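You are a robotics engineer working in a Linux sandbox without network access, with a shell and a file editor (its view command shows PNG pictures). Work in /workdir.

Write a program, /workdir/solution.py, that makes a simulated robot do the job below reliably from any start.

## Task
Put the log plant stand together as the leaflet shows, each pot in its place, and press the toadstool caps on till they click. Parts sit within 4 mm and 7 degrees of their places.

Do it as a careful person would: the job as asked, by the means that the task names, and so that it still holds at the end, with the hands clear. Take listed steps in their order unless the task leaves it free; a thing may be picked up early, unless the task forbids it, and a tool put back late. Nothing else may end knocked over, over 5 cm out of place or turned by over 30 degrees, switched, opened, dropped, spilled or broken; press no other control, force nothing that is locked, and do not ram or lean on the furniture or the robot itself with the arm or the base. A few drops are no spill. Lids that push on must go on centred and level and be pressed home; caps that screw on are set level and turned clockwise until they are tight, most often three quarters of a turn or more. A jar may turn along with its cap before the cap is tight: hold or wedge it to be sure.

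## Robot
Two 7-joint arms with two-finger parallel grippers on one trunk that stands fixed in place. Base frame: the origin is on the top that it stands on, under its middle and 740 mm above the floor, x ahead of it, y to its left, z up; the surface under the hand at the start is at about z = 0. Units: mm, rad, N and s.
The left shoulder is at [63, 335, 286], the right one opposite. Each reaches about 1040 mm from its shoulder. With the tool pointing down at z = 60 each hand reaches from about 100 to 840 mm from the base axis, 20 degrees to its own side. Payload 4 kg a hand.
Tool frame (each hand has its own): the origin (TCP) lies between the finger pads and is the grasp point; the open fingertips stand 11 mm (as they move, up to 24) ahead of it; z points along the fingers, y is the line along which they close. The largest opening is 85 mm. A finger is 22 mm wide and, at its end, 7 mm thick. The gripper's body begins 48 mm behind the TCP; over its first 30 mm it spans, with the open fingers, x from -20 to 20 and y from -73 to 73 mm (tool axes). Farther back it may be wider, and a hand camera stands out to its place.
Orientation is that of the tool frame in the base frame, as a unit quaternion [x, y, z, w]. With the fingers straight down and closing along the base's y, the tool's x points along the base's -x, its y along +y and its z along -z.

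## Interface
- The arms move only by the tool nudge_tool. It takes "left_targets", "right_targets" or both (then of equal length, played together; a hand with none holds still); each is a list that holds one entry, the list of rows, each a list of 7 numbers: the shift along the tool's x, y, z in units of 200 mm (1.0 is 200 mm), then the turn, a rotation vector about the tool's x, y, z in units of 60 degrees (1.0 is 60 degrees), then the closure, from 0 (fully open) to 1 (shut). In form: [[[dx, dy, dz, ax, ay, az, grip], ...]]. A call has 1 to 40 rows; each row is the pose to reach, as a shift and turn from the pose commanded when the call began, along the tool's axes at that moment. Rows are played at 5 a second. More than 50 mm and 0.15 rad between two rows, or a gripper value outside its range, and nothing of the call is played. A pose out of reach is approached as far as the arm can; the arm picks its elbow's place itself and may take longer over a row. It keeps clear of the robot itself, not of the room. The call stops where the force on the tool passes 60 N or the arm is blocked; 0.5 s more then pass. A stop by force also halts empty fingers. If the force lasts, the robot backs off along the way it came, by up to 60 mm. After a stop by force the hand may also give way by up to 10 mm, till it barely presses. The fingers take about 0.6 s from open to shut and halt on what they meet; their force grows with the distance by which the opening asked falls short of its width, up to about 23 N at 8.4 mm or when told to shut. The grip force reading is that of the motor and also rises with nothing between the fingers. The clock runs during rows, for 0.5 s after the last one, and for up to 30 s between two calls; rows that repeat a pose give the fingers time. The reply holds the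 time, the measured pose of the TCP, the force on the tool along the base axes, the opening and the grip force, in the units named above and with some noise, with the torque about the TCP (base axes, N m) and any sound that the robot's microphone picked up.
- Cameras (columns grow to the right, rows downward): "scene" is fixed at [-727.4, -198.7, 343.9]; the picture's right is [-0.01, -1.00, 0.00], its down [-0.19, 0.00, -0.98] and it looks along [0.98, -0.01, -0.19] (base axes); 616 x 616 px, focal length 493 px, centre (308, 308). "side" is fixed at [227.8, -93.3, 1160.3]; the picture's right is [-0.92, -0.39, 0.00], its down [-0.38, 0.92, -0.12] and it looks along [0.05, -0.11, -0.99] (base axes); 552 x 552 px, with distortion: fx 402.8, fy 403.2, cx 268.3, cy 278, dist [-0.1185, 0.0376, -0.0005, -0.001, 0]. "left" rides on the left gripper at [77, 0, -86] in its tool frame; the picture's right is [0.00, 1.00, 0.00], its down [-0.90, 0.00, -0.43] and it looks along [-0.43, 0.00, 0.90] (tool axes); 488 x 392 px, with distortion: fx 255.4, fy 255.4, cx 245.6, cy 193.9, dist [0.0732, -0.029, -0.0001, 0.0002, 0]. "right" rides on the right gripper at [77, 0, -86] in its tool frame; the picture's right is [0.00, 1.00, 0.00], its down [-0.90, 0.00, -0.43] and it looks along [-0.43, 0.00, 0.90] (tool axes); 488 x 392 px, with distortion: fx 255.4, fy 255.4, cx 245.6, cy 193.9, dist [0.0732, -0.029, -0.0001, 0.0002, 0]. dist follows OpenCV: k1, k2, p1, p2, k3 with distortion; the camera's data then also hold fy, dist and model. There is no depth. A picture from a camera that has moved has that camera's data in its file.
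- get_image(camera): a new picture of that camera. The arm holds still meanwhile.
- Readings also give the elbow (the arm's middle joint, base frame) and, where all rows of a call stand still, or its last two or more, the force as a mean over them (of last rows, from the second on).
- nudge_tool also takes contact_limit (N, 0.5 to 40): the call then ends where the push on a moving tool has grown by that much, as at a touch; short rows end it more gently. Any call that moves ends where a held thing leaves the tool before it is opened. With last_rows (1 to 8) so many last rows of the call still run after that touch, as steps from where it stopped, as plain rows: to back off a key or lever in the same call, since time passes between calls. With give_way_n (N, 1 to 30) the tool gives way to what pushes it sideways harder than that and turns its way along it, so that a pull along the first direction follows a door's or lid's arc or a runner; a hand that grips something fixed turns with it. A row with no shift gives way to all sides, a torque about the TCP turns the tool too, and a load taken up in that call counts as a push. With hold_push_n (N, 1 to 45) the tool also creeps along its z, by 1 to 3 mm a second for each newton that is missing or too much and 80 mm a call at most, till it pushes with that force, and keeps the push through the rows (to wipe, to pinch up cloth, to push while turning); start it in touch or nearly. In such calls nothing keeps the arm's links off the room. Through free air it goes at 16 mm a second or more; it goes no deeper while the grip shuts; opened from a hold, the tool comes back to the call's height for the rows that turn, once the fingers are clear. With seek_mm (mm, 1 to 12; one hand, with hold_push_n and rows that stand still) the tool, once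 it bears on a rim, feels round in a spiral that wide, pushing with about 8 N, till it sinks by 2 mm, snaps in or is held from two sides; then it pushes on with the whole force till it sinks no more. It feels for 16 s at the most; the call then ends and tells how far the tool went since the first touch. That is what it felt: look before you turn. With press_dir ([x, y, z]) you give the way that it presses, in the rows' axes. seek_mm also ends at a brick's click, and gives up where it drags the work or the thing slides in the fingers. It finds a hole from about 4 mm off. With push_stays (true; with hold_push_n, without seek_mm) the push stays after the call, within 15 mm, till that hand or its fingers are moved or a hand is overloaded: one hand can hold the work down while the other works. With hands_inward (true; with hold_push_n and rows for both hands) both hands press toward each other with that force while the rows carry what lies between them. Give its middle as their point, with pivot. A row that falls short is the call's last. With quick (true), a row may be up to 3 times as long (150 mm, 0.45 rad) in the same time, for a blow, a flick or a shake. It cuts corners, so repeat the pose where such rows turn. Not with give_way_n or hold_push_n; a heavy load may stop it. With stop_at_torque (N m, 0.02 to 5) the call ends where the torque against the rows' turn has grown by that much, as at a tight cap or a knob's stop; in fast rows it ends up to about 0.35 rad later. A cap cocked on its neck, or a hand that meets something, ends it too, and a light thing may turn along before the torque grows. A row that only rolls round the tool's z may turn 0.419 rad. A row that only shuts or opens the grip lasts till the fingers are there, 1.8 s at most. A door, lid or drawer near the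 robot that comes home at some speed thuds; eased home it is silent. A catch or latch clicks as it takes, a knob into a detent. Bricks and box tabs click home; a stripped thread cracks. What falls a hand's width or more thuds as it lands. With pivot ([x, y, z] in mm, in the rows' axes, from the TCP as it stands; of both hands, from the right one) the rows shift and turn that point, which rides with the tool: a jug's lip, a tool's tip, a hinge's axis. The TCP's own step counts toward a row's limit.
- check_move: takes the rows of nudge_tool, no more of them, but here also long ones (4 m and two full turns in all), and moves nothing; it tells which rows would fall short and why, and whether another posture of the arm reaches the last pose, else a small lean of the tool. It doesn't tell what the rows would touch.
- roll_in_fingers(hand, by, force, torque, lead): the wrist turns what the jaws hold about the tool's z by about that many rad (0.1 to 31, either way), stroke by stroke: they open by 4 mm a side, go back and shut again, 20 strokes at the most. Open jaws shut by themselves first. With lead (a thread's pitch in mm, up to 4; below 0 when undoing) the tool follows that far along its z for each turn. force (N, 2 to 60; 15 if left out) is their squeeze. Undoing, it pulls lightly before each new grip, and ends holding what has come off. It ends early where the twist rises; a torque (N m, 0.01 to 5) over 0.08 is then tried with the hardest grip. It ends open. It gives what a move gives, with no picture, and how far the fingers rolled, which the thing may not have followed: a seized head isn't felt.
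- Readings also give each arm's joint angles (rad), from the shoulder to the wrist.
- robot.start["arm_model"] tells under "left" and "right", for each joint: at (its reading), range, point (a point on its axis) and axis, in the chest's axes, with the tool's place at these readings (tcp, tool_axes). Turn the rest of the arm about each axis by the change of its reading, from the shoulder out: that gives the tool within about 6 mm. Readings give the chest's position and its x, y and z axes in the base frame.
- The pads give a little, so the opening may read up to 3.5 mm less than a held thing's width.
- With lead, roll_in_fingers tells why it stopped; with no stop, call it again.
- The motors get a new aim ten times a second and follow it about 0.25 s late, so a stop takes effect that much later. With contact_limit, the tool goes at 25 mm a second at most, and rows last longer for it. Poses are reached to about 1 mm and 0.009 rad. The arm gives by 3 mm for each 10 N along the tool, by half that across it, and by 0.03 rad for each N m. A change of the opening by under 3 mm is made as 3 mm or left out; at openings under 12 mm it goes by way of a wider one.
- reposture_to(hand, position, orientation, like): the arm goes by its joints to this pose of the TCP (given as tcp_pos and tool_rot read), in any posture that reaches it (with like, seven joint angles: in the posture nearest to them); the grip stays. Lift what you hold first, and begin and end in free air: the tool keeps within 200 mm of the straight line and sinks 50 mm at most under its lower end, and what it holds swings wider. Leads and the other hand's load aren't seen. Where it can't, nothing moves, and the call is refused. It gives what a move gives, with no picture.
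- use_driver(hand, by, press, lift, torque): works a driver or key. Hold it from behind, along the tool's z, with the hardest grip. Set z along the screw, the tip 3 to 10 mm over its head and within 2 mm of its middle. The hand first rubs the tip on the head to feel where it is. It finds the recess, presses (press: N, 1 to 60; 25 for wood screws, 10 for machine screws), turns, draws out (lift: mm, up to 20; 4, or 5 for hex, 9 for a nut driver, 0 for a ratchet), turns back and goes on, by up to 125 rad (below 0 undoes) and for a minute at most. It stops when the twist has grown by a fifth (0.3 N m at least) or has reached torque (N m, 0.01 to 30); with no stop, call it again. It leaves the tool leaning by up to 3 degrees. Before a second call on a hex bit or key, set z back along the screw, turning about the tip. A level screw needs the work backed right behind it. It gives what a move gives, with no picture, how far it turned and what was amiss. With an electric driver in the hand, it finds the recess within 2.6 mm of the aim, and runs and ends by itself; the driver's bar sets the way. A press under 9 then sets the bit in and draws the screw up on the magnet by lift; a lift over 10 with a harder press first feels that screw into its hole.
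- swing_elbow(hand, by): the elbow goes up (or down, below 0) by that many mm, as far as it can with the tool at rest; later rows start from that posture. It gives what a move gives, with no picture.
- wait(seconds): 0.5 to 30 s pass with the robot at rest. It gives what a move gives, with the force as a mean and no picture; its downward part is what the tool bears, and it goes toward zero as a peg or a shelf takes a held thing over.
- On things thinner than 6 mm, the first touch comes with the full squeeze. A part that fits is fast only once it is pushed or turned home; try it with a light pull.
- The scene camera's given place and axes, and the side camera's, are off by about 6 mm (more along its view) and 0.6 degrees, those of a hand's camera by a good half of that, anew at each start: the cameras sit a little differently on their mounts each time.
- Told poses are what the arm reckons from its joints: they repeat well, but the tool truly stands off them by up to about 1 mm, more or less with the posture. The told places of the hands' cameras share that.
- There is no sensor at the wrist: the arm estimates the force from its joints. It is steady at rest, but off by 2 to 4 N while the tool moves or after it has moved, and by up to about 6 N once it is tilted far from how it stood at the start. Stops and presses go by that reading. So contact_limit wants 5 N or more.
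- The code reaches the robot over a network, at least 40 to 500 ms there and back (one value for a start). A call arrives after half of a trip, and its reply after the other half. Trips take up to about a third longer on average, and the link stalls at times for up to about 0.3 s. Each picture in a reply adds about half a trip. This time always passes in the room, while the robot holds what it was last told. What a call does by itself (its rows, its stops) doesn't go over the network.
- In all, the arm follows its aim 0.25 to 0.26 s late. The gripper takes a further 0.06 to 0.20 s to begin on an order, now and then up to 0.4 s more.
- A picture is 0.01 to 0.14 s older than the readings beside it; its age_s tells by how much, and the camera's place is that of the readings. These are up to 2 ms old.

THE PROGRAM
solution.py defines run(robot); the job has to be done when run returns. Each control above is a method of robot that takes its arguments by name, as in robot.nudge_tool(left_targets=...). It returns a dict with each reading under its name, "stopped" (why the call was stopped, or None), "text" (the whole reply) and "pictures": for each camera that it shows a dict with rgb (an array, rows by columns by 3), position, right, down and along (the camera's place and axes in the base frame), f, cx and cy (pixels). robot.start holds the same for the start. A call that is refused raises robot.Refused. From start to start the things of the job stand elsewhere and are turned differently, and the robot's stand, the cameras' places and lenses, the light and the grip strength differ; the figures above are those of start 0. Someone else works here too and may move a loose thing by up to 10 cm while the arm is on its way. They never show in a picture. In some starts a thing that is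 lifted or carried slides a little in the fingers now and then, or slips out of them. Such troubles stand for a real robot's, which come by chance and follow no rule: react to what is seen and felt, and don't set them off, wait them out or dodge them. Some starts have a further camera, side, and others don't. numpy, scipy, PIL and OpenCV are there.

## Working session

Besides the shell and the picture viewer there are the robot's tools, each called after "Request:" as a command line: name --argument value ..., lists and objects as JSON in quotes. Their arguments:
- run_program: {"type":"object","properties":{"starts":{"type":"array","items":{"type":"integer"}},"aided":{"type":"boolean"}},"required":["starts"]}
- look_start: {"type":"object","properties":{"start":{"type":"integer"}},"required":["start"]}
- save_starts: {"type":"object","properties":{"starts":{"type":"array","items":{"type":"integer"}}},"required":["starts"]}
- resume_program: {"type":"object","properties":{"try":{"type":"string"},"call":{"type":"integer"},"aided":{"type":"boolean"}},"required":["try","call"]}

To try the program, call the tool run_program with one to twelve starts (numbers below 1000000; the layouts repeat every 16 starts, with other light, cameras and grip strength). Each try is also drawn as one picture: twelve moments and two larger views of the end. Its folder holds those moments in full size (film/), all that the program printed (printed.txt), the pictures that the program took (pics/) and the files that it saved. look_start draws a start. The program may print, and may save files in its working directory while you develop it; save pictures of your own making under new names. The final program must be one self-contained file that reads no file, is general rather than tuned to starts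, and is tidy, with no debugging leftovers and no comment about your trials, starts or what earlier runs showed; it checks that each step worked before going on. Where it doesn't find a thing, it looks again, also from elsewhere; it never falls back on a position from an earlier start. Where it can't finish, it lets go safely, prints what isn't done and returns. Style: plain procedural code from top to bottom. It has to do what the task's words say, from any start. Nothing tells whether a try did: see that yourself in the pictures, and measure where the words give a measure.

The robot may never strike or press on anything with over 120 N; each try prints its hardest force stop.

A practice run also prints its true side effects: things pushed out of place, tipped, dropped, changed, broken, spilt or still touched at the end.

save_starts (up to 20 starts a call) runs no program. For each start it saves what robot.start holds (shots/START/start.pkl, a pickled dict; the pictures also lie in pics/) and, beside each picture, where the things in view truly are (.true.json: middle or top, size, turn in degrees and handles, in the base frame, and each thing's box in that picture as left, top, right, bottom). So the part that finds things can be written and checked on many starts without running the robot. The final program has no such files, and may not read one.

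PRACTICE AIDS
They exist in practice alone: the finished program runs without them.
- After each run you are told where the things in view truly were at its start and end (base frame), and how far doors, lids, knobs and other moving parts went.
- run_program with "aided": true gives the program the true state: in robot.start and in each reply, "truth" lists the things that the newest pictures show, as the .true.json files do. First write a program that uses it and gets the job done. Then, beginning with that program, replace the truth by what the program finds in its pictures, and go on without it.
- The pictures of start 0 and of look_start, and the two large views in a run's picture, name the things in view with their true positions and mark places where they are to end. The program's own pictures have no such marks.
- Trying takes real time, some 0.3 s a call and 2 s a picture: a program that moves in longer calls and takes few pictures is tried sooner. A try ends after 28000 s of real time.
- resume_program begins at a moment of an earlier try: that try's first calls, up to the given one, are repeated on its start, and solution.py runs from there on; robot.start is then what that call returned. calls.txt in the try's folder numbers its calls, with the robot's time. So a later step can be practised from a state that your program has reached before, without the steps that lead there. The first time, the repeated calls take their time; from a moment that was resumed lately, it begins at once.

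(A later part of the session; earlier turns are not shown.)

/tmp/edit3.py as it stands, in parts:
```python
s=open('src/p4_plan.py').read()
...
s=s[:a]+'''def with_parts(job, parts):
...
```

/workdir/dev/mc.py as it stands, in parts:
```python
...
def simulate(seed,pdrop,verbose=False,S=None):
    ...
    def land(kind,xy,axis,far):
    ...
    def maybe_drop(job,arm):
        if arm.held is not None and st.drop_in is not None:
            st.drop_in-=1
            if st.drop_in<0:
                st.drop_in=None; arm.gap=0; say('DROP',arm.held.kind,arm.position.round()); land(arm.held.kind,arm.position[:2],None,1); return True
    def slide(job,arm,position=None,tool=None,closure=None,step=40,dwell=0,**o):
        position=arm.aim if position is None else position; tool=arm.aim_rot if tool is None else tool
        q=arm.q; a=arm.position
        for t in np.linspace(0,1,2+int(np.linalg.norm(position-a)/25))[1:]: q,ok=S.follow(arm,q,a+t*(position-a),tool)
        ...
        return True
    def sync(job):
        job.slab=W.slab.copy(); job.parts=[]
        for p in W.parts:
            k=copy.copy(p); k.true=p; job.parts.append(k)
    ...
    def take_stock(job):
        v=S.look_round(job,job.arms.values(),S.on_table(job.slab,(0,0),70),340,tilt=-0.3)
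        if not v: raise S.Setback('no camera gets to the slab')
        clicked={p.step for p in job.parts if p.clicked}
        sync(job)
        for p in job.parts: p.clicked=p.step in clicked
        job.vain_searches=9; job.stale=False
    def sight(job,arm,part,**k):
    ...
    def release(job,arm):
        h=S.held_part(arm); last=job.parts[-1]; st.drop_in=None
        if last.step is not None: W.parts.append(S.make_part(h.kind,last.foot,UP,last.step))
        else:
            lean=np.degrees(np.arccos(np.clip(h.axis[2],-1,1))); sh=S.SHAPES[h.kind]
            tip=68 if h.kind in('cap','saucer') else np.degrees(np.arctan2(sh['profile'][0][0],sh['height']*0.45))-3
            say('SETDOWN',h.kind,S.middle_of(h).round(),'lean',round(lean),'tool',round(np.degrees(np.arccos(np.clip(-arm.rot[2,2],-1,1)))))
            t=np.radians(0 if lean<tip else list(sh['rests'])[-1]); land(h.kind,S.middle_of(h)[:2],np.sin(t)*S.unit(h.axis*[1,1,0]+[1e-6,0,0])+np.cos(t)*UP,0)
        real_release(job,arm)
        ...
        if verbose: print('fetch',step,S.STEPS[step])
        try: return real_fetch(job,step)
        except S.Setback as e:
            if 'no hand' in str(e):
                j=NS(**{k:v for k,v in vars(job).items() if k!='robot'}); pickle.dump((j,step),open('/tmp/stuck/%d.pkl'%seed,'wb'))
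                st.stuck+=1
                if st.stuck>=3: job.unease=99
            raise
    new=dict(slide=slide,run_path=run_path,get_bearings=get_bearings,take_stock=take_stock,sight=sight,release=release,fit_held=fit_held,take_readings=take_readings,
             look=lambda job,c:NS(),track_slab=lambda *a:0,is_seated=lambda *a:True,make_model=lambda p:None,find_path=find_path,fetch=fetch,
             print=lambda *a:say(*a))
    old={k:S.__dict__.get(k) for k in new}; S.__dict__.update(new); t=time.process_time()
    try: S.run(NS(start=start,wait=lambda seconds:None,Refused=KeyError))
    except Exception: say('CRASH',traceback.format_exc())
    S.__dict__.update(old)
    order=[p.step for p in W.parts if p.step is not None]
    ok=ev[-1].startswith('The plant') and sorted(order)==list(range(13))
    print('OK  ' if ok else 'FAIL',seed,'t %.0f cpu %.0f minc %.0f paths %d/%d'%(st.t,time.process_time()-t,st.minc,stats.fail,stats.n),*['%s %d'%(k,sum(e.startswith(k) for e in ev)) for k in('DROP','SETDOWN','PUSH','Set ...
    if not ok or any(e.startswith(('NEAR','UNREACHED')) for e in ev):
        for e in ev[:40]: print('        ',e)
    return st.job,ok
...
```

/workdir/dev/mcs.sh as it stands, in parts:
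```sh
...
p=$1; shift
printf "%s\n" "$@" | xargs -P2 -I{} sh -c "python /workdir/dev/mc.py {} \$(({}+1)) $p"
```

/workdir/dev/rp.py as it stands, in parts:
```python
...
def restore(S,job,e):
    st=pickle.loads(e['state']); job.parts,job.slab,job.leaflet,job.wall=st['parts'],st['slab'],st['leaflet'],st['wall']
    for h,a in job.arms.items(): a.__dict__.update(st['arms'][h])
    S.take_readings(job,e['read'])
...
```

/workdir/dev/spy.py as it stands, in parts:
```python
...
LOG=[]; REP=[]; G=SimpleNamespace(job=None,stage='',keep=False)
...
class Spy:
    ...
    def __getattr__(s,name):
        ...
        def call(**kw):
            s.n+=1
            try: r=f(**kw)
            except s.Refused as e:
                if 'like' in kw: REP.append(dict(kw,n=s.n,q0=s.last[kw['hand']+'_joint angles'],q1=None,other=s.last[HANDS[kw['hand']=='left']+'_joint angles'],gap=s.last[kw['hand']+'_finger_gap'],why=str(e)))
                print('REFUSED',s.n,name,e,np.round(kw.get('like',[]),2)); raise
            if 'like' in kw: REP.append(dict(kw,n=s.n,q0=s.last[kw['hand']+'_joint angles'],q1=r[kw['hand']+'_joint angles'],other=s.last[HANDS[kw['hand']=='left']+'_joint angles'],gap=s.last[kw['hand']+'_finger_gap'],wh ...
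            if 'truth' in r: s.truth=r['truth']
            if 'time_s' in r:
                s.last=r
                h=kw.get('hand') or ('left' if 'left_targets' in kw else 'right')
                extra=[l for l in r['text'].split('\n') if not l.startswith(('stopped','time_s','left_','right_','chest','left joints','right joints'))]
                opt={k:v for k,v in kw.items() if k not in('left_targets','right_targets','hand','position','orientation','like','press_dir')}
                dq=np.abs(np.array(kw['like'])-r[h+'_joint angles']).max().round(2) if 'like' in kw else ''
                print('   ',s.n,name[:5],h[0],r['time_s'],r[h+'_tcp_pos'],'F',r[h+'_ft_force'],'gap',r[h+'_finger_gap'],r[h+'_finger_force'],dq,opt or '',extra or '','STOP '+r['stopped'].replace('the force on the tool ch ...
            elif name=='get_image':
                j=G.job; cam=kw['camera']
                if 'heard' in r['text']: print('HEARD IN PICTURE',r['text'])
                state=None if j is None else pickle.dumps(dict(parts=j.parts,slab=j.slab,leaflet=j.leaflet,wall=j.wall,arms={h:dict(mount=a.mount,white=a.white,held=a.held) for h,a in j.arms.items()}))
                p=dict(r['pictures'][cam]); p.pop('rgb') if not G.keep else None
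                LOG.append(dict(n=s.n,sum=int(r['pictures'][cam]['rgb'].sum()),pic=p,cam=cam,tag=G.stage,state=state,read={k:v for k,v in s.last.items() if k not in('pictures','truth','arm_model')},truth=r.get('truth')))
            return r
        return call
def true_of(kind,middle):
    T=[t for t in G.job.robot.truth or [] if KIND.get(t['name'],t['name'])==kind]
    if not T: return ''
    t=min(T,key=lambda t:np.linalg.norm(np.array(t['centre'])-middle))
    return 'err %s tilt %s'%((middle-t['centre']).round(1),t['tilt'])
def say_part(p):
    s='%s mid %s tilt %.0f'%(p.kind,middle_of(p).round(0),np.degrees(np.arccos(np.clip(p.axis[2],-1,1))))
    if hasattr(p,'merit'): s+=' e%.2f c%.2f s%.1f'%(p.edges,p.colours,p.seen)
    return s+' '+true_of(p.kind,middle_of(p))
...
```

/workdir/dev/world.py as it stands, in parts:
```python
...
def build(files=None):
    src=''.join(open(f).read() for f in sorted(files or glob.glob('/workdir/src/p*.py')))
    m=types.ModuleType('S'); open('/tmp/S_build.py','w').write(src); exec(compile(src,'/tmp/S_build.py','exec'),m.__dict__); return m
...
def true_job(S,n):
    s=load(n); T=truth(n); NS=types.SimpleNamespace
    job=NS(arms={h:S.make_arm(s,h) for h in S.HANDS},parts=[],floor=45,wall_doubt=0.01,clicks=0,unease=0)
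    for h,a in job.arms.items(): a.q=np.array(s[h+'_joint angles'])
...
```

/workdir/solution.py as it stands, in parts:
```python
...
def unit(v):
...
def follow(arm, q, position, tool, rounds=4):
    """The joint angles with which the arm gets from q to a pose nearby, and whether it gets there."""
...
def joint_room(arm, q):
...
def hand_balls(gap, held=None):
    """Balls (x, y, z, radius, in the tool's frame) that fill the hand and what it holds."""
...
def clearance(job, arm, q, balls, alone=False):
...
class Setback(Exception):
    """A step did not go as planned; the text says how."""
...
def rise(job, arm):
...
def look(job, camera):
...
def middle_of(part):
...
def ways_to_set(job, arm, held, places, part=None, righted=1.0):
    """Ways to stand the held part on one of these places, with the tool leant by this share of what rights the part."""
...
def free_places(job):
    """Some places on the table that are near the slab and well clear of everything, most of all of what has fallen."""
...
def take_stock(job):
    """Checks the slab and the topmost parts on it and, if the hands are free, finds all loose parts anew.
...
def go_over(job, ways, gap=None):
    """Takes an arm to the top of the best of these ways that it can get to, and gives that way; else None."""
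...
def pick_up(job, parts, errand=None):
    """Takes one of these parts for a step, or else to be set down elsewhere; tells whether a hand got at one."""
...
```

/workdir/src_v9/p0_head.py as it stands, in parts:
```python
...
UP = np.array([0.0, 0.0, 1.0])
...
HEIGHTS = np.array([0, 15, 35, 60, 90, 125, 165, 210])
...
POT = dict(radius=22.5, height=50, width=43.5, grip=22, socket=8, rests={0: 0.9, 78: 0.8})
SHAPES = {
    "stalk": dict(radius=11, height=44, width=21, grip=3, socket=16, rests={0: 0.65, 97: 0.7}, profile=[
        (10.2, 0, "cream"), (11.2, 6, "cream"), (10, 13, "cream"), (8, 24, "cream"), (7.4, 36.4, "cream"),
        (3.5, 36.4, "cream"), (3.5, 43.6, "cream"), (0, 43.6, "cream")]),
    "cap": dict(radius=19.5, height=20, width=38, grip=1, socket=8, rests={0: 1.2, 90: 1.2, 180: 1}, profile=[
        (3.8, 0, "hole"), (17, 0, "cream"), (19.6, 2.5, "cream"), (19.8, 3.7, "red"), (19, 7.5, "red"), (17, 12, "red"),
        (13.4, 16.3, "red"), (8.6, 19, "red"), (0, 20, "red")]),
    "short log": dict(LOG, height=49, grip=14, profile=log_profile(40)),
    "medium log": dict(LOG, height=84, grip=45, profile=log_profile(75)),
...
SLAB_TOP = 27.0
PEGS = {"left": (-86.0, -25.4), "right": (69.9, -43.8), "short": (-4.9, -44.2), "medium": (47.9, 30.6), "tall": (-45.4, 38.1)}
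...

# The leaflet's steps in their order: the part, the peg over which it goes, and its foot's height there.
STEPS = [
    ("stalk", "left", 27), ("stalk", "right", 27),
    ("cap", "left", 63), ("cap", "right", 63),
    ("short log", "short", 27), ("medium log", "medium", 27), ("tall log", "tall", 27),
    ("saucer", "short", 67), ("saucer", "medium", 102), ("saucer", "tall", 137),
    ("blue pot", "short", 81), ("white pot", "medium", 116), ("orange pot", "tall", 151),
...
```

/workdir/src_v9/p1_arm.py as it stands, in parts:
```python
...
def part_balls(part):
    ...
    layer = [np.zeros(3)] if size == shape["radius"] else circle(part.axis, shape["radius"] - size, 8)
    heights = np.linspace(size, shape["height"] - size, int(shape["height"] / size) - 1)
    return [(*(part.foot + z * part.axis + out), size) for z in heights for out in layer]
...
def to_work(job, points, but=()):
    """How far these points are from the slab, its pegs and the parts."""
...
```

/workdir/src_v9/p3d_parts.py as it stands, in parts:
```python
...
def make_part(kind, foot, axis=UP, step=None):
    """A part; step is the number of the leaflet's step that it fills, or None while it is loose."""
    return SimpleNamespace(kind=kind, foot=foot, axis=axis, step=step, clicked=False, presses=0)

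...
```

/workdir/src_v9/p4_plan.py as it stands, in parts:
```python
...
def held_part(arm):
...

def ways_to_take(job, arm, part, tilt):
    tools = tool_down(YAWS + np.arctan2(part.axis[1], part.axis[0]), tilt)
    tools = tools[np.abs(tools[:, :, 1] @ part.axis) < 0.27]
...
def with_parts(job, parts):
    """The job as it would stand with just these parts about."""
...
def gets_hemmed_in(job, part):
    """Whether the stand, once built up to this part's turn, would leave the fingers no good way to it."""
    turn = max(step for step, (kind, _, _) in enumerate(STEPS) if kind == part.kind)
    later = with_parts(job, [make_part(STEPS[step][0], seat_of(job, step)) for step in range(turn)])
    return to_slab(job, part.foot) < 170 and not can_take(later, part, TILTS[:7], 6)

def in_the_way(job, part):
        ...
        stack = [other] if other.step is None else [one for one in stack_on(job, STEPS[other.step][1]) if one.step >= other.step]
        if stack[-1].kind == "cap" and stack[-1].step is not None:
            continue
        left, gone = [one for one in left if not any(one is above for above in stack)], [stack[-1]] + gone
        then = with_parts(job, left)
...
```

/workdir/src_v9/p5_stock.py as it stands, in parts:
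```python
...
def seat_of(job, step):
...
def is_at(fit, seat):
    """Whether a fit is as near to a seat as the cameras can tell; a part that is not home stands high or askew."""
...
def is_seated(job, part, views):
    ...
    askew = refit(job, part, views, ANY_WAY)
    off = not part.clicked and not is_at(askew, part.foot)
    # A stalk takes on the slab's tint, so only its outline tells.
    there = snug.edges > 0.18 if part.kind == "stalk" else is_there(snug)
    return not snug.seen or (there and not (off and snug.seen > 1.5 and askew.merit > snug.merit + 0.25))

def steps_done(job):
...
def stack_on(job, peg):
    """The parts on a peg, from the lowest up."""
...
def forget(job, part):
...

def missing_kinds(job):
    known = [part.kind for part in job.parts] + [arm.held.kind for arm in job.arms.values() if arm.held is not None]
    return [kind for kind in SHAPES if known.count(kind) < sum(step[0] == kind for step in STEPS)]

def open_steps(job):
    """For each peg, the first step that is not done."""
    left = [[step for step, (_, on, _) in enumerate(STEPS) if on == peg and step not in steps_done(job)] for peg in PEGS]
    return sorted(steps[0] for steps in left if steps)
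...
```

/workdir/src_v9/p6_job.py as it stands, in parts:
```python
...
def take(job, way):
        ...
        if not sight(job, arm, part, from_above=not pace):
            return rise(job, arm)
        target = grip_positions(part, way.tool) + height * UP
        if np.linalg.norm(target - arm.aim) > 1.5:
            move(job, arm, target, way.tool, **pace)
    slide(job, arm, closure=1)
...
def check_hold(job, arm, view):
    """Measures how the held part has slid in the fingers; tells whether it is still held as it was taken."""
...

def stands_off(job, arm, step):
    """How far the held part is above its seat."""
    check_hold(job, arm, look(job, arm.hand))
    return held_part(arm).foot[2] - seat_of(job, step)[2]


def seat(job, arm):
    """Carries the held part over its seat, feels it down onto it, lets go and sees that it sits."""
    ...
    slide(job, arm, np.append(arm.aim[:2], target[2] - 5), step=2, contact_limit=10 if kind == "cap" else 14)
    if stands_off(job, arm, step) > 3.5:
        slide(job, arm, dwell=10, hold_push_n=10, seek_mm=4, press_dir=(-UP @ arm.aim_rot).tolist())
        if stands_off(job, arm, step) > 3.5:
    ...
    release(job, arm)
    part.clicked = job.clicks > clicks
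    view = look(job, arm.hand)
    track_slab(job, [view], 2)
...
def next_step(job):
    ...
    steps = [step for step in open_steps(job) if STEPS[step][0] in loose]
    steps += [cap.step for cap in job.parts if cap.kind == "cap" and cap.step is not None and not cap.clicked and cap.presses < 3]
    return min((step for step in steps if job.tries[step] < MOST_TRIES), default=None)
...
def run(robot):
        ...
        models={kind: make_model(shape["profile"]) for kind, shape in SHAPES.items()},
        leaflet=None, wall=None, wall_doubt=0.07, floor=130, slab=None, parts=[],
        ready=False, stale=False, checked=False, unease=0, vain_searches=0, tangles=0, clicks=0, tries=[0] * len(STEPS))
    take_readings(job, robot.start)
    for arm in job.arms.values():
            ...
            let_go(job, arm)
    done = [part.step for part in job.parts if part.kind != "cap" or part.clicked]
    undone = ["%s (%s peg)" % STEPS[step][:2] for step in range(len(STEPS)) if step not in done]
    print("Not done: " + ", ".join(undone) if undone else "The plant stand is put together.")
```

```bash
cd /workdir; cat > dev/edit8.py <<'E'
def sub(f,a,b):
    f='/workdir/src/'+f; s=open(f).read(); assert s.count(a)==1,(f,a,s.count(a)); open(f,'w').write(s.replace(a,b))
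sub('p0_head.py','''SHAPES = {
    "stalk": dict(radius=11, height=44, width=21, grip=3, socket=16, rests={0: 0.65, 97: 0.7}, profile=[
        (10.2, 0, "cream"), (11.2, 6, "cream"), (10, 13, "cream"), (8, 24, "cream"), (7.4, 36.4, "cream"),
        (3.5, 36.4, "cream"), (3.5, 43.6, "cream"), (0, 43.6, "cream")]),
    "cap": dict(radius=19.5, height=20, width=38, grip=1, socket=8, rests={0: 1.2, 90: 1.2, 180: 1}, profile=[
        (3.8, 0, "hole"), (17, 0, "cream"), (19.6, 2.5, "cream"), (19.8, 3.7, "red"), (19, 7.5, "red"), (17, 12, "red"),
        (13.4, 16.3, "red"), (8.6, 19, "red"), (0, 20, "red")]),
''','''STALK = [(10.2, 0, "cream"), (11.2, 6, "cream"), (10, 13, "cream"), (8, 24, "cream"), (7.4, 36.4, "cream")]
CAP = [(17, 0, "cream"), (19.6, 2.5, "cream"), (19.8, 3.7, "red"), (19, 7.5, "red"), (17, 12, "red"),
       (13.4, 16.3, "red"), (8.6, 19, "red"), (0, 20, "red")]
SHAPES = {
    "stalk": dict(radius=11, height=44, width=21, grip=3, socket=16, rests={0: 0.65, 97: 0.7},
                  profile=STALK + [(3.5, 36.4, "cream"), (3.5, 43.6, "cream"), (0, 43.6, "cream")]),
    "cap": dict(radius=19.5, height=20, width=38, grip=1, socket=8, rests={0: 1.2, 90: 1.2, 180: 1},
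                profile=[(3.8, 0, "hole")] + CAP),
    "toadstool": dict(radius=19.5, height=56, width=38, grip=33, socket=16, rests={0: 1.1, 76: 1, 180: 0.9},
                      profile=STALK + [(r, z + 36.4, colour) for r, z, colour in CAP]),
''')
sub('p0_head.py','''its foot's height there.
STEPS = [''','''its foot's height there.
# A cap that has clicked is one part with its stalk, a toadstool, whose step then takes the place of theirs.
STEPS = [''')
sub('p0_head.py','''    ("cap", "left", 63), ("cap", "right", 63),
''','''    ("cap", "left", 63), ("cap", "right", 63),
    ("toadstool", "left", 27), ("toadstool", "right", 27),
''')
sub('p1_arm.py','int(shape["height"] / size) - 1)','int(np.ceil(shape["height"] / size)) - 1)')
sub('p3d_parts.py','step=step, clicked=False, presses=0)','step=step, presses=0)')
sub('p4_plan.py','''def ways_to_take(job, arm, part, tilt):
''','''def is_covered(job, part):
    """Whether another part overhangs this one, and would be lifted with it."""
    balls = np.array(part_balls(part))
    rising = balls[:, :3] + np.outer(HEIGHTS[1:6], UP)[:, None]
    return (to_work(job, rising, [part, job.slab]) - balls[:, 3]).min() < -3 - job.unease


def ways_to_take(job, arm, part, tilt):
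    if is_covered(job, part):
        return []
''')
sub('p4_plan.py','''    turn = max(step for step, (kind, _, _) in enumerate(STEPS) if kind == part.kind)
    later = with_parts(job, [make_part(STEPS[step][0], seat_of(job, step)) for step in range(turn)])
''','''    turn = max(step for step in job.steps if STEPS[step][0] == part.kind)
    later = with_parts(job, [make_part(STEPS[step][0], seat_of(job, step)) for step in job.steps if step < turn])
''')
sub('p4_plan.py','''        if stack[-1].kind == "cap" and stack[-1].step is not None:
            continue
''','')
sub('p5_stock.py','''    off = not part.clicked and not is_at(askew, part.foot)
''','''    off = not is_at(askew, part.foot) and snug.seen > 1.5 and askew.merit > snug.merit + 0.25
''')
sub('p5_stock.py','''(there and not (off and snug.seen > 1.5 and askew.merit > snug.merit + 0.25))''','''(there and not off)''')
sub('p5_stock.py','''def missing_kinds(job):
''','''def note_click(job, cap):
    """Puts a toadstool in the place of a cap and its stalk, and gives it."""
    peg = STEPS[cap.step][1]
    for part in stack_on(job, peg):
        forget(job, part)
        job.steps.remove(part.step)
    step = STEPS.index(("toadstool", peg, SLAB_TOP))
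    job.steps = sorted(job.steps + [step])
    job.parts.append(make_part("toadstool", seat_of(job, step), UP, step))
    return job.parts[-1]


def missing_kinds(job):
''')
sub('p5_stock.py','sum(step[0] == kind for step in STEPS)]','sum(STEPS[step][0] == kind for step in job.steps)]')
sub('p5_stock.py','''[[step for step, (_, on, _) in enumerate(STEPS) if on == peg and step not in steps_done(job)] for peg in PEGS]''',
 '''[[step for step in job.steps if STEPS[step][1] == peg and step not in steps_done(job)] for peg in PEGS]''')
sub('p6_job.py','''def stands_off(job, arm, step):
    """How far the held part is above its seat."""
    check_hold(job, arm, look(job, arm.hand))
    return held_part(arm).foot[2] - seat_of(job, step)[2]
''','''def is_down(job, arm, step):
    """Whether the held part has come down on its seat."""
    check_hold(job, arm, look(job, arm.hand))
    return held_part(arm).foot[2] < seat_of(job, step)[2] + 3.5
''')
sub('p6_job.py','''    if stands_off(job, arm, step) > 3.5:
        slide(''','''    if not is_down(job, arm, step) and job.clicks == clicks:
        slide(''')
sub('p6_job.py','''        if stands_off(job, arm, step) > 3.5:
''','''        if not is_down(job, arm, step) and job.clicks == clicks:
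''')
sub('p6_job.py','''    part.clicked = job.clicks > clicks
''','''    if kind == "cap" and job.clicks > clicks:
        part = note_click(job, part)
''')
sub('p6_job.py','''    rise(job, arm)
    cap.clicked, cap.presses = job.clicks > clicks, cap.presses + 1
    job.stale = not cap.clicked and cap.presses == 1
''','''    if job.clicks > clicks:
        note_click(job, cap)
    else:
        cap.presses += 1
        job.stale = cap.presses == 1
    rise(job, arm)
''')
sub('p6_job.py',' and not cap.clicked and cap.presses < 3]',' and cap.presses < 3]')
sub('p6_job.py','''slab=None, parts=[],
''','''slab=None, parts=[],
        steps=[step for step, (kind, _, _) in enumerate(STEPS) if kind != "toadstool"],
''')
sub('p6_job.py','''    done = [part.step for part in job.parts if part.kind != "cap" or part.clicked]
    undone = ["%s (%s peg)" % STEPS[step][:2] for step in range(len(STEPS)) if step not in done]
''','''    done = [part.step for part in job.parts if part.kind != "cap"]
    undone = ["%s (%s peg)" % STEPS[step][:2] for step in job.steps if step not in done]
''')
E
python dev/edit8.py && grep -n "clicked\|stands_off" src/*.py
python - <<'E'
def sub(f,a,b):
    f='/workdir/dev/'+f; s=open(f).read(); assert s.count(a)==1,(f,a,s.count(a)); open(f,'w').write(s.replace(a,b))
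sub('mc.py','''        clicked={p.step for p in job.parts if p.clicked}
        sync(job)
        for p in job.parts: p.clicked=p.step in clicked
''','''        sync(job)
''')
sub('mc.py','''land(arm.held.kind,arm.position[:2],None,1); return True''','''land(arm.held.kind,arm.position[:2],None,1)
                for p in [p for p in W.parts if p.kind=='toadstool' and p.step is not None and rng.random()<0.1]:
                    W.parts=[x for x in W.parts if x is not p]; say('KNOCK',p.step); land('toadstool',p.foot[:2],None,1)
                return True''')
sub('mc.py','''    new=dict(slide=slide,''','''    real_click=S.note_click
    def note_click(job,cap):
        t=real_click(job,cap); W.parts=[p for p in W.parts if p.step is None or S.STEPS[p.step][1]!=S.STEPS[t.step][1]]+[copy.copy(t)]; return t
    new=dict(note_click=note_click,slide=slide,''')
sub('mc.py','sorted(order)==list(range(13))','sorted(order)==list(range(4,15))')
sub('mc.py',"('DROP','SETDOWN',","('DROP','KNOCK','SETDOWN',")
sub('mc.py',"t=np.radians(0 if lean<tip else list(sh['rests'])[-1])","t=np.radians(0 if lean<tip else 76 if h.kind=='toadstool' else list(sh['rests'])[-1])")
sub('world.py','clicks=0,unease=0)','clicks=0,unease=0,steps=[i for i,s in enumerate(S.STEPS) if s[0]!="toadstool"])')
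E
cd dev; time ./mcs.sh 0.15 $(seq 0 15) 2>&1 | cut -c1-220
```

```text
src/p0_head.py:90:# A cap that has clicked is one part with its stalk, a toadstool, whose step then takes the place of theirs.
OK   0 t 539 cpu 16 minc 22 paths 0/56 DROP 0 KNOCK 0 SETDOWN 0 PUSH 0 Setback: no 1 Setback: there 0 NEAR 0 UNREACHED 0 SLAB 0
OK   1 t 1155 cpu 48 minc 17 paths 0/129 DROP 7 KNOCK 2 SETDOWN 6 PUSH 0 Setback: no 2 Setback: there 0 NEAR 0 UNREACHED 0 SLAB 0
OK   2 t 990 cpu 33 minc 18 paths 1/101 DROP 4 KNOCK 1 SETDOWN 5 PUSH 0 Setback: no 2 Setback: there 0 NEAR 0 UNREACHED 0 SLAB 0
OK   3 t 613 cpu 19 minc 20 paths 0/63 DROP 1 KNOCK 0 SETDOWN 1 PUSH 0 Setback: no 0 Setback: there 0 NEAR 0 UNREACHED 0 SLAB 1
OK   4 t 734 cpu 23 minc 18 paths 0/78 DROP 3 KNOCK 0 SETDOWN 2 PUSH 0 Setback: no 0 Setback: there 0 NEAR 0 UNREACHED 0 SLAB 1
OK   5 t 635 cpu 24 minc -17 paths 0/59 DROP 1 KNOCK 0 SETDOWN 0 PUSH 0 Setback: no 0 Setback: there 0 NEAR 1 UNREACHED 0 SLAB 1
         NEAR left -17 at 0 74 hand [-8.] alone [-17.] apart [404.] [[543. -10. 340.]] ['get_bearings', 'look_round', 'bring_camera', 'travel']
         SLAB moved [ 222.   -190.     -0.79] [ 229.5  -133.27   -0.8 ]
         DROP cap [ 50.  84. 116.]
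           lands cap [ 45. 103.  10.] tilt 0 room 47
         Setback: the held thing left the tool
         The plant stand is put together.
OK   6 t 912 cpu 28 minc 11 paths 0/89 DROP 2 KNOCK 1 SETDOWN 5 PUSH 1 Setback: no 1 Setback: there 0 NEAR 0 UNREACHED 0 SLAB 0
OK   8 t 546 cpu 13 minc 21 paths 0/52 DROP 0 KNOCK 0 SETDOWN 0 PUSH 0 Setback: no 0 Setback: there 0 NEAR 0 UNREACHED 0 SLAB 1
OK   7 t 814 cpu 24 minc 4 paths 0/82 DROP 2 KNOCK 0 SETDOWN 3 PUSH 0 Setback: no 1 Setback: there 0 NEAR 0 UNREACHED 0 SLAB 1
OK   10 t 549 cpu 17 minc 15 paths 0/58 DROP 0 KNOCK 0 SETDOWN 0 PUSH 0 Setback: no 0 Setback: there 0 NEAR 0 UNREACHED 0 SLAB 1
OK   11 t 648 cpu 20 minc 16 paths 0/69 DROP 1 KNOCK 0 SETDOWN 1 PUSH 0 Setback: no 0 Setback: there 0 NEAR 0 UNREACHED 0 SLAB 1
OK   9 t 1266 cpu 61 minc 9 paths 2/147 DROP 3 KNOCK 1 SETDOWN 8 PUSH 7 Setback: no 1 Setback: there 0 NEAR 0 UNREACHED 0 SLAB 1
OK   12 t 933 cpu 40 minc 21 paths 1/98 DROP 4 KNOCK 0 SETDOWN 3 PUSH 0 Setback: no 1 Setback: there 0 NEAR 0 UNREACHED 0 SLAB 0
FAIL 13 t 589 cpu 31 minc 17 paths 0/65 DROP 1 KNOCK 0 SETDOWN 0 PUSH 1 Setback: no 4 Setback: there 0 NEAR 0 UNREACHED 0 SLAB 0
         moved short log [118. 151.   0.] [70.71 97.45  0.  ]
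         Setback: not where it was
         DROP saucer [ 648. -262.  113.]
           lands saucer [788. -73.  29.] tilt 90 room 1
         Setback: the held thing left the tool
         PUSH saucer [788. -73.  29.] [-46.  46.  -0.]
           lands saucer [749. -34.  29.] tilt 90 room 2
         Setback: no hand gets at the saucer
         Setback: no hand gets at the saucer
         Setback: no hand gets at the saucer
         Not done: saucer (tall peg), blue pot (short peg), white pot (medium peg), orange pot (tall peg)
OK   14 t 585 cpu 24 minc 23 paths 0/64 DROP 0 KNOCK 0 SETDOWN 0 PUSH 0 Setback: no 1 Setback: there 0 NEAR 0 UNREACHED 0 SLAB 0
OK   15 t 667 cpu 33 minc 22 paths 0/68 DROP 1 KNOCK 0 SETDOWN 0 PUSH 0 Setback: no 1 Setback: there 0 NEAR 0 UNREACHED 0 SLAB 0
real	4m3.103s
user	7m37.106s
sys	0m3.448s
```

```bash
cd /workdir; cat > dev/inj2.py <<'E'


# ---------------- finished toadstools are taken off and set down or let fall
T=SimpleNamespace(left=4,R=None)
_advance2=advance
def advance(job):
    G.job=job
    if T.R is None: T.R=np.random.default_rng(int(job.robot.start['pictures']['left']['rgb'].sum()))
    R=T.R
    toad=[p for p in job.parts if p.kind=='toadstool' and p.step is not None]
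    if not(job.ready and len(toad)==2 and not job.stale and all(a.held is None for a in job.arms.values())): return _advance2(job)
    if T.left==0:
        take_stock(job); return False
    T.left-=1; print('>> TAKE OFF',T.left,'pic',len(LOG))
    pick_up(job,[toad[R.integers(2)]])
    arm=next((a for a in job.arms.values() if a.held is not None),None)
    if arm is None or T.left==3: return True
    if T.left!=1: go_over(job,ways_to_set(job,arm,arm.held,free_places(job)))
    else: slide(job,arm,0.5*arm.aim+0.5*np.append(job.slab[:2],arm.aim[2]))
    for k in range(12):
        turn=np.array([0,R.uniform(0.3,0.9)*R.choice([-1,1,1]),0]); q=arm.q; good=True
        for s in np.linspace(0,1,7)[1:]:
            q,ok=follow(arm,q,arm.aim,arm.aim_rot@Rotation.from_rotvec(s*turn).as_matrix())
            good&=bool(ok[0] and joint_room(arm,q)[0]>0.1 and clearance(job,arm,q,hand_balls(85,arm.held))[0]>10)
        if good: slide(job,arm,arm.aim,arm.aim_rot@Rotation.from_rotvec(turn).as_matrix()); break
    print('INJECT',middle_of(held_part(arm)).round(),'lean',np.degrees(np.arccos(held_part(arm).axis[2])).round())
    slide(job,arm,closure=0); slide(job,arm,closure=1)
    raise Setback('injected drop of the toadstool')
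E
python - <<'E'
f='/workdir/dev/spy.py'; s=open(f).read()
a="""def true_of(kind,middle):
"""
b="""def true_of(kind,middle):
    if kind=='toadstool':
        C=[[np.array(t['centre']) for t in G.job.robot.truth or [] if t['name']=='toadstool '+k] for k in('stalk','cap')]
        P=[(s,c) for s in C[0] for c in C[1] if abs(np.linalg.norm(c-s)-24.5)<3]
        if not P: return ''
        s,c=min(P,key=lambda p:np.linalg.norm(p[0]-middle)); ax=unit(c-s)
        return 'err %s tilt %.0f'%((middle-(s+6.2*ax)).round(1),np.degrees(np.arccos(ax[2])))
"""
assert s.count(a)==1; s=s.replace(a,b)
s=s.replace("pickle.dumps(dict(parts=j.parts,","pickle.dumps(dict(steps=j.steps,parts=j.parts,")
open(f,'w').write(s)
f='/workdir/dev/rp.py'; s=open(f).read()
s=s.replace("    for h,a in job.arms.items(): a.__dict__.update(st['arms'][h])","    job.steps=st.get('steps',job.steps)\n    for h,a in job.arms.items(): a.__dict__.update(st['arms'][h])")
open(f,'w').write(s)
E
cat src/p*.py dev/spy.py dev/inj2.py > solution.py; python -m py_compile solution.py
```

```text
(no output)
```

Request:
run_program --starts '[130,131,133,134,135,137]' --aided true

```text
start 130: the program ran to its end; ended at 3602 s after 1779 calls; force stops 0; side effects: none; picture: runs/025_start130/film.png
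truly, at the start (base frame, mm): trunk slab middle [299.0, -151.0, 22.0], turned -42.0 degrees; tall log middle [180.0, 169.0, 60.0], turned 109.0 degrees; log saucer middle [299.0, -392.0, 11.0], turned -98.0 degrees; orange pot middle [614.0, -148.0, 25.0], turned 164.0 degrees; medium log middle [78.0, 203.0, 42.0], turned -113.0 degrees; log saucer middle [479.0, -237.0, 11.0], turned -132.0 degrees; white pot middle [725.0, -217.0, 25.0], turned -168.0 degrees; short log middle [55.0, 74.0, 25.0], turned -157.0 degrees; log saucer middle [461.0, -389.0, 11.0], turned -99.0 degrees; blue pot middle [609.0, -368.0, 25.0], turned 151.0 degrees; toadstool stalk middle [183.0, 40.0, 22.0], turned -47.0 degrees; toadstool stalk middle [451.0, -70.0, 22.0], turned -138.0 degrees; toadstool cap middle [221.0, -315.0, 10.0], turned -88.0 degrees; toadstool cap middle [116.0, -188.0, 10.0], turned 138.0 degrees; plant stand leaflet middle [472.0, 123.0, 133.0], turned -44.0 degrees
truly, at the end (base frame, mm): trunk slab middle [299.0, -151.0, 22.0], turned -42.0 degrees; tall log middle [291.0, -93.0, 87.0], turned 80.0 degrees; log saucer middle [292.0, -93.0, 148.0], turned -8.0 degrees; orange pot middle [293.0, -94.0, 176.0], turned 153.0 degrees; medium log middle [356.0, -161.0, 69.0], turned -128.0 degrees; log saucer middle [266.0, -181.0, 78.0], turned -116.0 degrees; white pot middle [354.0, -160.0, 141.0], turned -153.0 degrees; short log middle [266.0, -181.0, 52.0], turned 174.0 degrees; log saucer middle [355.0, -160.0, 113.0], turned -39.0 degrees; blue pot middle [265.0, -182.0, 106.0], turned 122.0 degrees; toadstool stalk middle [446.0, -516.0, 28.0], turned -134.0 degrees; toadstool stalk middle [218.0, -113.0, 49.0], turned -118.0 degrees; toadstool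 cap middle [438.0, -534.0, 15.0], turned 154.0 degrees; toadstool cap middle [218.0, -113.0, 73.0], turned -172.0 degrees; four-way hub middle [-138.0, 414.0, 10.0], turned -45.0 degrees; two-way hub middle [-60.0, 315.0, 10.0], turned -45.0 degrees

start 131: the program ran to its end; ended at 1436 s after 911 calls; force stops 0; side effects: none; picture: runs/025_start131/film.png
truly, at the start (base frame, mm): trunk slab middle [276.0, -90.0, 22.0], turned -41.0 degrees; tall log middle [72.0, 143.0, 60.0], turned -151.0 degrees; log saucer middle [391.0, -241.0, 11.0], turned 128.0 degrees; orange pot middle [387.0, 6.0, 25.0], turned 65.0 degrees; medium log middle [-52.0, 200.0, 42.0], turned -9.0 degrees; log saucer middle [162.0, -194.0, 11.0], turned -56.0 degrees; white pot middle [499.0, -160.0, 25.0], turned 85.0 degrees; short log middle [186.0, 67.0, 25.0], turned 102.0 degrees; log saucer middle [605.0, -384.0, 11.0], turned 132.0 degrees; blue pot middle [409.0, -359.0, 25.0], turned -47.0 degrees; toadstool stalk middle [516.0, -225.0, 22.0], turned 144.0 degrees; toadstool stalk middle [264.0, 180.0, 22.0], turned 96.0 degrees; toadstool cap middle [219.0, 141.0, 10.0], turned 38.0 degrees; toadstool cap middle [66.0, -91.0, 10.0], turned 28.0 degrees; plant stand leaflet middle [521.0, 82.0, 133.0], turned -46.0 degrees
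truly, at the end (base frame, mm): trunk slab middle [276.0, -90.0, 22.0], turned -41.0 degrees; tall log middle [72.0, 143.0, 60.0], turned -151.0 degrees; log saucer middle [391.0, -243.0, 11.0], turned 129.0 degrees; orange pot middle [387.0, 6.0, 25.0], turned 65.0 degrees; medium log middle [-52.0, 200.0, 42.0], turned -9.0 degrees; log saucer middle [160.0, -193.0, 11.0], turned -56.0 degrees; white pot middle [499.0, -160.0, 25.0], turned 85.0 degrees; short log middle [186.0, 67.0, 25.0], turned 102.0 degrees; log saucer middle [605.0, -384.0, 11.0], turned 132.0 degrees; blue pot middle [409.0, -359.0, 25.0], turned -47.0 degrees; toadstool stalk middle [195.0, -52.0, 49.0], turned -128.0 degrees; toadstool stalk middle [300.0, -170.0, 49.0], turned 127.0 degrees; toadstool cap middle [195.0, -52.0, 74.0], turned 52.0 degrees; toadstool cap middle [300.0, -169.0, 74.0], turned -165.0 degrees; plant stand leaflet middle [521.0, 82.0, 133.0], turned -46.0 degrees; medium cork ring middle [-120.0, 226.0, 8.0], turned -45.0 degrees

start 133: the program ran to its end; ended at 1411 s after 852 calls; force stops 0; side effects: none; picture: runs/025_start133/film.png
truly, at the start (base frame, mm): trunk slab middle [222.0, -190.0, 22.0], turned -45.0 degrees; tall log middle [110.0, -33.0, 60.0], turned -109.0 degrees; log saucer middle [274.0, -404.0, 11.0], turned -168.0 degrees; orange pot middle [431.0, -291.0, 25.0], turned 162.0 degrees; medium log middle [62.0, -236.0, 42.0], turned -28.0 degrees; log saucer middle [355.0, -342.0, 11.0], turned 98.0 degrees; white pot middle [630.0, -290.0, 25.0], turned 108.0 degrees; short log middle [167.0, 64.0, 25.0], turned -153.0 degrees; log saucer middle [520.0, -480.0, 11.0], turned 62.0 degrees; blue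 pot middle [527.0, -310.0, 25.0], turned -163.0 degrees; toadstool stalk middle [176.0, -346.0, 22.0], turned 19.0 degrees; toadstool stalk middle [358.0, -128.0, 22.0], turned -87.0 degrees; toadstool cap middle [49.0, 80.0, 10.0], turned 123.0 degrees; toadstool cap middle [119.0, 193.0, 10.0], turned 91.0 degrees; plant stand leaflet middle [420.0, 32.0, 133.0], turned -46.0 degrees
truly, at the end (base frame, mm): trunk slab middle [222.0, -190.0, 22.0], turned -45.0 degrees; tall log middle [110.0, -33.0, 60.0], turned -109.0 degrees; log saucer middle [274.0, -404.0, 11.0], turned -168.0 degrees; orange pot middle [431.0, -291.0, 25.0], turned 162.0 degrees; medium log middle [62.0, -236.0, 42.0], turned -28.0 degrees; log saucer middle [355.0, -342.0, 11.0], turned 98.0 degrees; white pot middle [630.0, -290.0, 25.0], turned 108.0 degrees; short log middle [167.0, 64.0, 25.0], turned -153.0 degrees; log saucer middle [520.0, -480.0, 11.0], turned 62.0 degrees; blue pot middle [527.0, -310.0, 25.0], turned -163.0 degrees; toadstool stalk middle [241.0, -271.0, 49.0], turned 87.0 degrees; toadstool stalk middle [143.0, -147.0, 49.0], turned -66.0 degrees; toadstool cap middle [241.0, -271.0, 73.0], turned 162.0 degrees; toadstool cap middle [143.0, -147.0, 73.0], turned -97.0 degrees; medium cork ring middle [-191.0, 156.0, 8.0], turned -45.0 degrees; two-way hub middle [-131.0, 244.0, 10.0], turned -45.0 degrees

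start 134: the program ran to its end; ended at 1423 s after 881 calls; force stops 0; side effects: none; picture: runs/025_start134/film.png
truly, at the start (base frame, mm): trunk slab middle [289.0, -276.0, 22.0], turned -139.0 degrees; tall log middle [239.0, -119.0, 60.0], turned -68.0 degrees; log saucer middle [465.0, -376.0, 11.0], turned 7.0 degrees; orange pot middle [509.0, -283.0, 25.0], turned -147.0 degrees; medium log middle [214.0, 53.0, 42.0], turned -41.0 degrees; log saucer middle [345.0, -489.0, 11.0], turned 173.0 degrees; white pot middle [248.0, -578.0, 25.0], turned -169.0 degrees; short log middle [67.0, -89.0, 25.0], turned -42.0 degrees; log saucer middle [589.0, -585.0, 11.0], turned 111.0 degrees; blue pot middle [576.0, -395.0, 25.0], turned -97.0 degrees; toadstool stalk middle [183.0, -28.0, 22.0], turned 40.0 degrees; toadstool stalk middle [344.0, -85.0, 22.0], turned 88.0 degrees; toadstool cap middle [93.0, 143.0, 10.0], turned -176.0 degrees; toadstool cap middle [146.0, -181.0, 10.0], turned -99.0 degrees; plant stand leaflet middle [505.0, -47.0, 133.0], turned -45.0 degrees
truly, at the end (base frame, mm): trunk slab middle [285.0, -272.0, 22.0], turned -142.0 degrees; tall log middle [239.0, -119.0, 60.0], turned -68.0 degrees; log saucer middle [465.0, -376.0, 11.0], turned 7.0 degrees; orange pot middle [509.0, -283.0, 25.0], turned -147.0 degrees; medium log middle [214.0, 53.0, 42.0], turned -41.0 degrees; log saucer middle [345.0, -489.0, 11.0], turned 173.0 degrees; white pot middle [248.0, -578.0, 25.0], turned -169.0 degrees; short log middle [66.0, -88.0, 25.0], turned -42.0 degrees; log saucer middle [589.0, -585.0, 11.0], turned 111.0 degrees; blue pot middle [576.0, -395.0, 25.0], turned -97.0 degrees; toadstool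 stalk middle [203.0, -281.0, 49.0], turned 153.0 degrees; toadstool stalk middle [337.0, -200.0, 49.0], turned 81.0 degrees; toadstool cap middle [203.0, -282.0, 74.0], turned -18.0 degrees; toadstool cap middle [337.0, -200.0, 73.0], turned -88.0 degrees; two-way hub middle [-60.0, 173.0, 10.0], turned -45.0 degrees; four-way hub middle [-138.0, 272.0, 10.0], turned -45.0 degrees

start 135: the program ran to its end; ended at 1970 s after 1144 calls; force stops 0; side effects: none; picture: runs/025_start135/film.png
truly, at the start (base frame, mm): trunk slab middle [247.0, -142.0, 22.0], turned 33.0 degrees; tall log middle [239.0, 114.0, 60.0], turned 38.0 degrees; log saucer middle [356.0, -281.0, 11.0], turned -29.0 degrees; orange pot middle [488.0, -550.0, 25.0], turned -119.0 degrees; medium log middle [53.0, 172.0, 42.0], turned -141.0 degrees; log saucer middle [509.0, -183.0, 11.0], turned -78.0 degrees; white pot middle [519.0, -340.0, 25.0], turned -73.0 degrees; short log middle [107.0, 33.0, 25.0], turned -30.0 degrees; log saucer middle [659.0, -400.0, 11.0], turned -118.0 degrees; blue pot middle [659.0, -169.0, 25.0], turned 164.0 degrees; toadstool stalk middle [303.0, 83.0, 22.0], turned -137.0 degrees; toadstool stalk middle [120.0, 112.0, 22.0], turned -88.0 degrees; toadstool cap middle [100.0, -81.0, 10.0], turned 39.0 degrees; toadstool cap middle [175.0, 145.0, 10.0], turned -59.0 degrees; plant stand leaflet middle [497.0, 95.0, 133.0], turned -45.0 degrees
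truly, at the end (base frame, mm): trunk slab middle [247.0, -142.0, 22.0], turned 33.0 degrees; tall log middle [239.0, 114.0, 60.0], turned 38.0 degrees; log saucer middle [356.0, -281.0, 11.0], turned -29.0 degrees; orange pot middle [488.0, -550.0, 25.0], turned -119.0 degrees; medium log middle [53.0, 172.0, 42.0], turned -141.0 degrees; log saucer middle [509.0, -183.0, 11.0], turned -78.0 degrees; white pot middle [519.0, -340.0, 25.0], turned -73.0 degrees; short log middle [107.0, 33.0, 25.0], turned -30.0 degrees; log saucer middle [659.0, -400.0, 11.0], turned -118.0 degrees; blue pot middle [659.0, -169.0, 25.0], turned 164.0 degrees; toadstool stalk middle [189.0, -210.0, 49.0], turned -150.0 degrees; toadstool stalk middle [330.0, -141.0, 49.0], turned -30.0 degrees; toadstool cap middle [330.0, -141.0, 74.0], turned 89.0 degrees; toadstool cap middle [189.0, -210.0, 73.0], turned -65.0 degrees; two-way hub middle [-60.0, 315.0, 10.0], turned -45.0 degrees; medium cork ring middle [-120.0, 226.0, 8.0], turned -45.0 degrees

start 137: the program ran to its end; ended at 5456 s after 2826 calls; force stops 0; side effects: none; picture: runs/025_start137/film.png
truly, at the start (base frame, mm): trunk slab middle [348.0, -196.0, 22.0], turned -51.0 degrees; tall log middle [264.0, 61.0, 60.0], turned 132.0 degrees; log saucer middle [260.0, -413.0, 11.0], turned 54.0 degrees; orange pot middle [485.0, -357.0, 25.0], turned 180.0 degrees; medium log middle [98.0, 71.0, 42.0], turned -11.0 degrees; log saucer middle [529.0, -462.0, 11.0], turned 141.0 degrees; white pot middle [711.0, -423.0, 25.0], turned 61.0 degrees; short log middle [42.0, -130.0, 25.0], turned -154.0 degrees; log saucer middle [623.0, -582.0, 11.0], turned 179.0 degrees; blue pot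 middle [515.0, -272.0, 25.0], turned 28.0 degrees; toadstool stalk middle [191.0, -29.0, 22.0], turned 74.0 degrees; toadstool stalk middle [123.0, -76.0, 22.0], turned 62.0 degrees; toadstool cap middle [155.0, -218.0, 10.0], turned 7.0 degrees; toadstool cap middle [178.0, -94.0, 10.0], turned -126.0 degrees; plant stand leaflet middle [505.0, -47.0, 133.0], turned -45.0 degrees
truly, at the end (base frame, mm): trunk slab middle [348.0, -196.0, 22.0], turned -51.0 degrees; tall log middle [350.0, -137.0, 87.0], turned 102.0 degrees; log saucer middle [350.0, -138.0, 148.0], turned -21.0 degrees; orange pot middle [351.0, -136.0, 176.0], turned -151.0 degrees; medium log middle [402.0, -215.0, 69.0], turned -56.0 degrees; log saucer middle [310.0, -220.0, 78.0], turned 171.0 degrees; white pot middle [403.0, -215.0, 141.0], turned 120.0 degrees; short log middle [310.0, -220.0, 52.0], turned 146.0 degrees; log saucer middle [402.0, -215.0, 113.0], turned -121.0 degrees; blue pot middle [311.0, -220.0, 106.0], turned 59.0 degrees; toadstool stalk middle [12.0, -58.0, 15.0], turned -119.0 degrees; toadstool stalk middle [358.0, -278.0, 49.0], turned 92.0 degrees; toadstool cap middle [358.0, -278.0, 73.0], turned 81.0 degrees; toadstool cap middle [36.0, -59.0, 20.0], turned 54.0 degrees; plant stand leaflet middle [505.0, -47.0, 133.0], turned -45.0 degrees; medium cork ring middle [-120.0, 85.0, 8.0], turned -45.0 degrees
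```

```bash
cd /workdir; python dev/sum.py 025 | cut -c1-200 | head -90
```

```text
025_start130 1778 3601.5 seeks 1 snaps 2 set_down 4 | Not done: toadstool (right peg) REAL 2961 CPU 333 pics 485 MB 555
       TAKE OFF 2 pic 79 :: Setback: injected drop of the toadstool
       set_down pic 110 :: Setback: the toadstool is not where it was
       TAKE OFF 1 pic 148 :: Setback: injected drop of the toadstool
       TAKE OFF 0 pic 189 :: Setback: injected drop of the toadstool
       look_round pic 224 :: REFUSED 814 reposture_to it found no way there; nothing moved [-1.76  0.08  1.46  2.02  0.26  1.68  0.31]
       fetch 14 ('orange pot', 'tall', 151) pic 394 :: Setback: the orange pot is not where it was
025_start131 911 1436.2 seeks 0 snaps 2 set_down 5 | Not done: short log (short peg), medium log (medium peg), tall log (tall peg), saucer (short peg), saucer (medium peg), saucer (tall peg), blue pot
       TAKE OFF 2 pic 77 :: Setback: injected drop of the toadstool
       set_down pic 110 :: 352 repos r 548.8 [261.9, -262.3, 117.8] F [-1.4, 0.3, -1.7] gap 0.0 27.0 0.31   STOP stopped (right hand): the held thing left the tool
       set_down pic 110 :: Setback: the part left the right hand
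       TAKE OFF 1 pic 151 :: Setback: injected drop of the toadstool
       TAKE OFF 0 pic 221 :: Setback: injected drop of the toadstool
025_start133 852 1410.5 seeks 0 snaps 2 set_down 4 | Not done: short log (short peg), medium log (medium peg), tall log (tall peg), saucer (short peg), saucer (medium peg), saucer (tall peg), blue pot
       TAKE OFF 2 pic 75 :: Setback: injected drop of the toadstool
       TAKE OFF 1 pic 117 :: Setback: injected drop of the toadstool
       TAKE OFF 0 pic 159 :: Setback: injected drop of the toadstool
025_start134 880 1423.2 seeks 2 snaps 2 set_down 5 | Not done: short log (short peg), medium log (medium peg), tall log (tall peg), saucer (short peg), saucer (medium peg), saucer (tall peg), blue pot
       look_round pic 18 :: REFUSED 78 reposture_to it found no way there; nothing moved [ 0.88 -0.44 -1.62  2.15  1.27  1.69 -0.72]
       seat 1 left pic 42 :: Setback: the stalk did not go onto its seat
       TAKE OFF 2 pic 91 :: Setback: injected drop of the toadstool
       TAKE OFF 1 pic 135 :: Setback: injected drop of the toadstool
       TAKE OFF 0 pic 177 :: Setback: injected drop of the toadstool
025_start135 1144 1969.7 seeks 1 snaps 2 set_down 7 | Not done: short log (short peg), medium log (medium peg), tall log (tall peg), saucer (short peg), saucer (medium peg), saucer (tall peg), blue po
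       seat 0 left pic 33 :: Setback: the slab is not where it was
       seat 2 left pic 70 :: 246 repos l 439.6 [112.0, -100.5, 122.3] F [0.5, 4.1, 0.6] gap 0.0 22.8 0.31   STOP stopped (left hand): the held thing left the tool
       seat 2 left pic 70 :: Setback: the part left the left hand
       seat 2 right pic 97 :: Setback: the cap did not go onto its seat
       TAKE OFF 2 pic 143 :: Setback: injected drop of the toadstool
       TAKE OFF 1 pic 184 :: Setback: injected drop of the toadstool
       TAKE OFF 0 pic 230 :: Setback: injected drop of the toadstool
025_start137 2826 5455.2 seeks 1 snaps 2 set_down 5 | Not done: toadstool (left peg) REAL 4777 CPU 521 pics 808 MB 549
       TAKE OFF 2 pic 82 :: Setback: injected drop of the toadstool
       TAKE OFF 1 pic 125 :: Setback: injected drop of the toadstool
       set_down pic 157 :: Setback: the toadstool is not where it was
       TAKE OFF 0 pic 231 :: Setback: injected drop of the toadstool
       fetch 4 ('toadstool', 'left', 27) pic 260 :: Setback: no hand gets at the toadstool
       fetch 4 ('toadstool', 'left', 27) pic 298 :: Setback: no hand gets at the toadstool
       fetch 4 ('toadstool', 'left', 27) pic 324 :: Setback: no hand gets at the toadstool
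       fetch 4 ('toadstool', 'left', 27) pic 350 :: Setback: no hand gets at the toadstool
       fetch 4 ('toadstool', 'left', 27) pic 403 :: Setback: no hand gets at the toadstool
       fetch 4 ('toadstool', 'left', 27) pic 429 :: Setback: no hand gets at the toadstool
       fetch 4 ('toadstool', 'left', 27) pic 502 :: Setback: no hand gets at the toadstool
       fetch 4 ('toadstool', 'left', 27) pic 563 :: Setback: no hand gets at the toadstool
       fetch 4 ('toadstool', 'left', 27) pic 589 :: Setback: no hand gets at the toadstool
       fetch 4 ('toadstool', 'left', 27) pic 617 :: Setback: no hand gets at the toadstool
```

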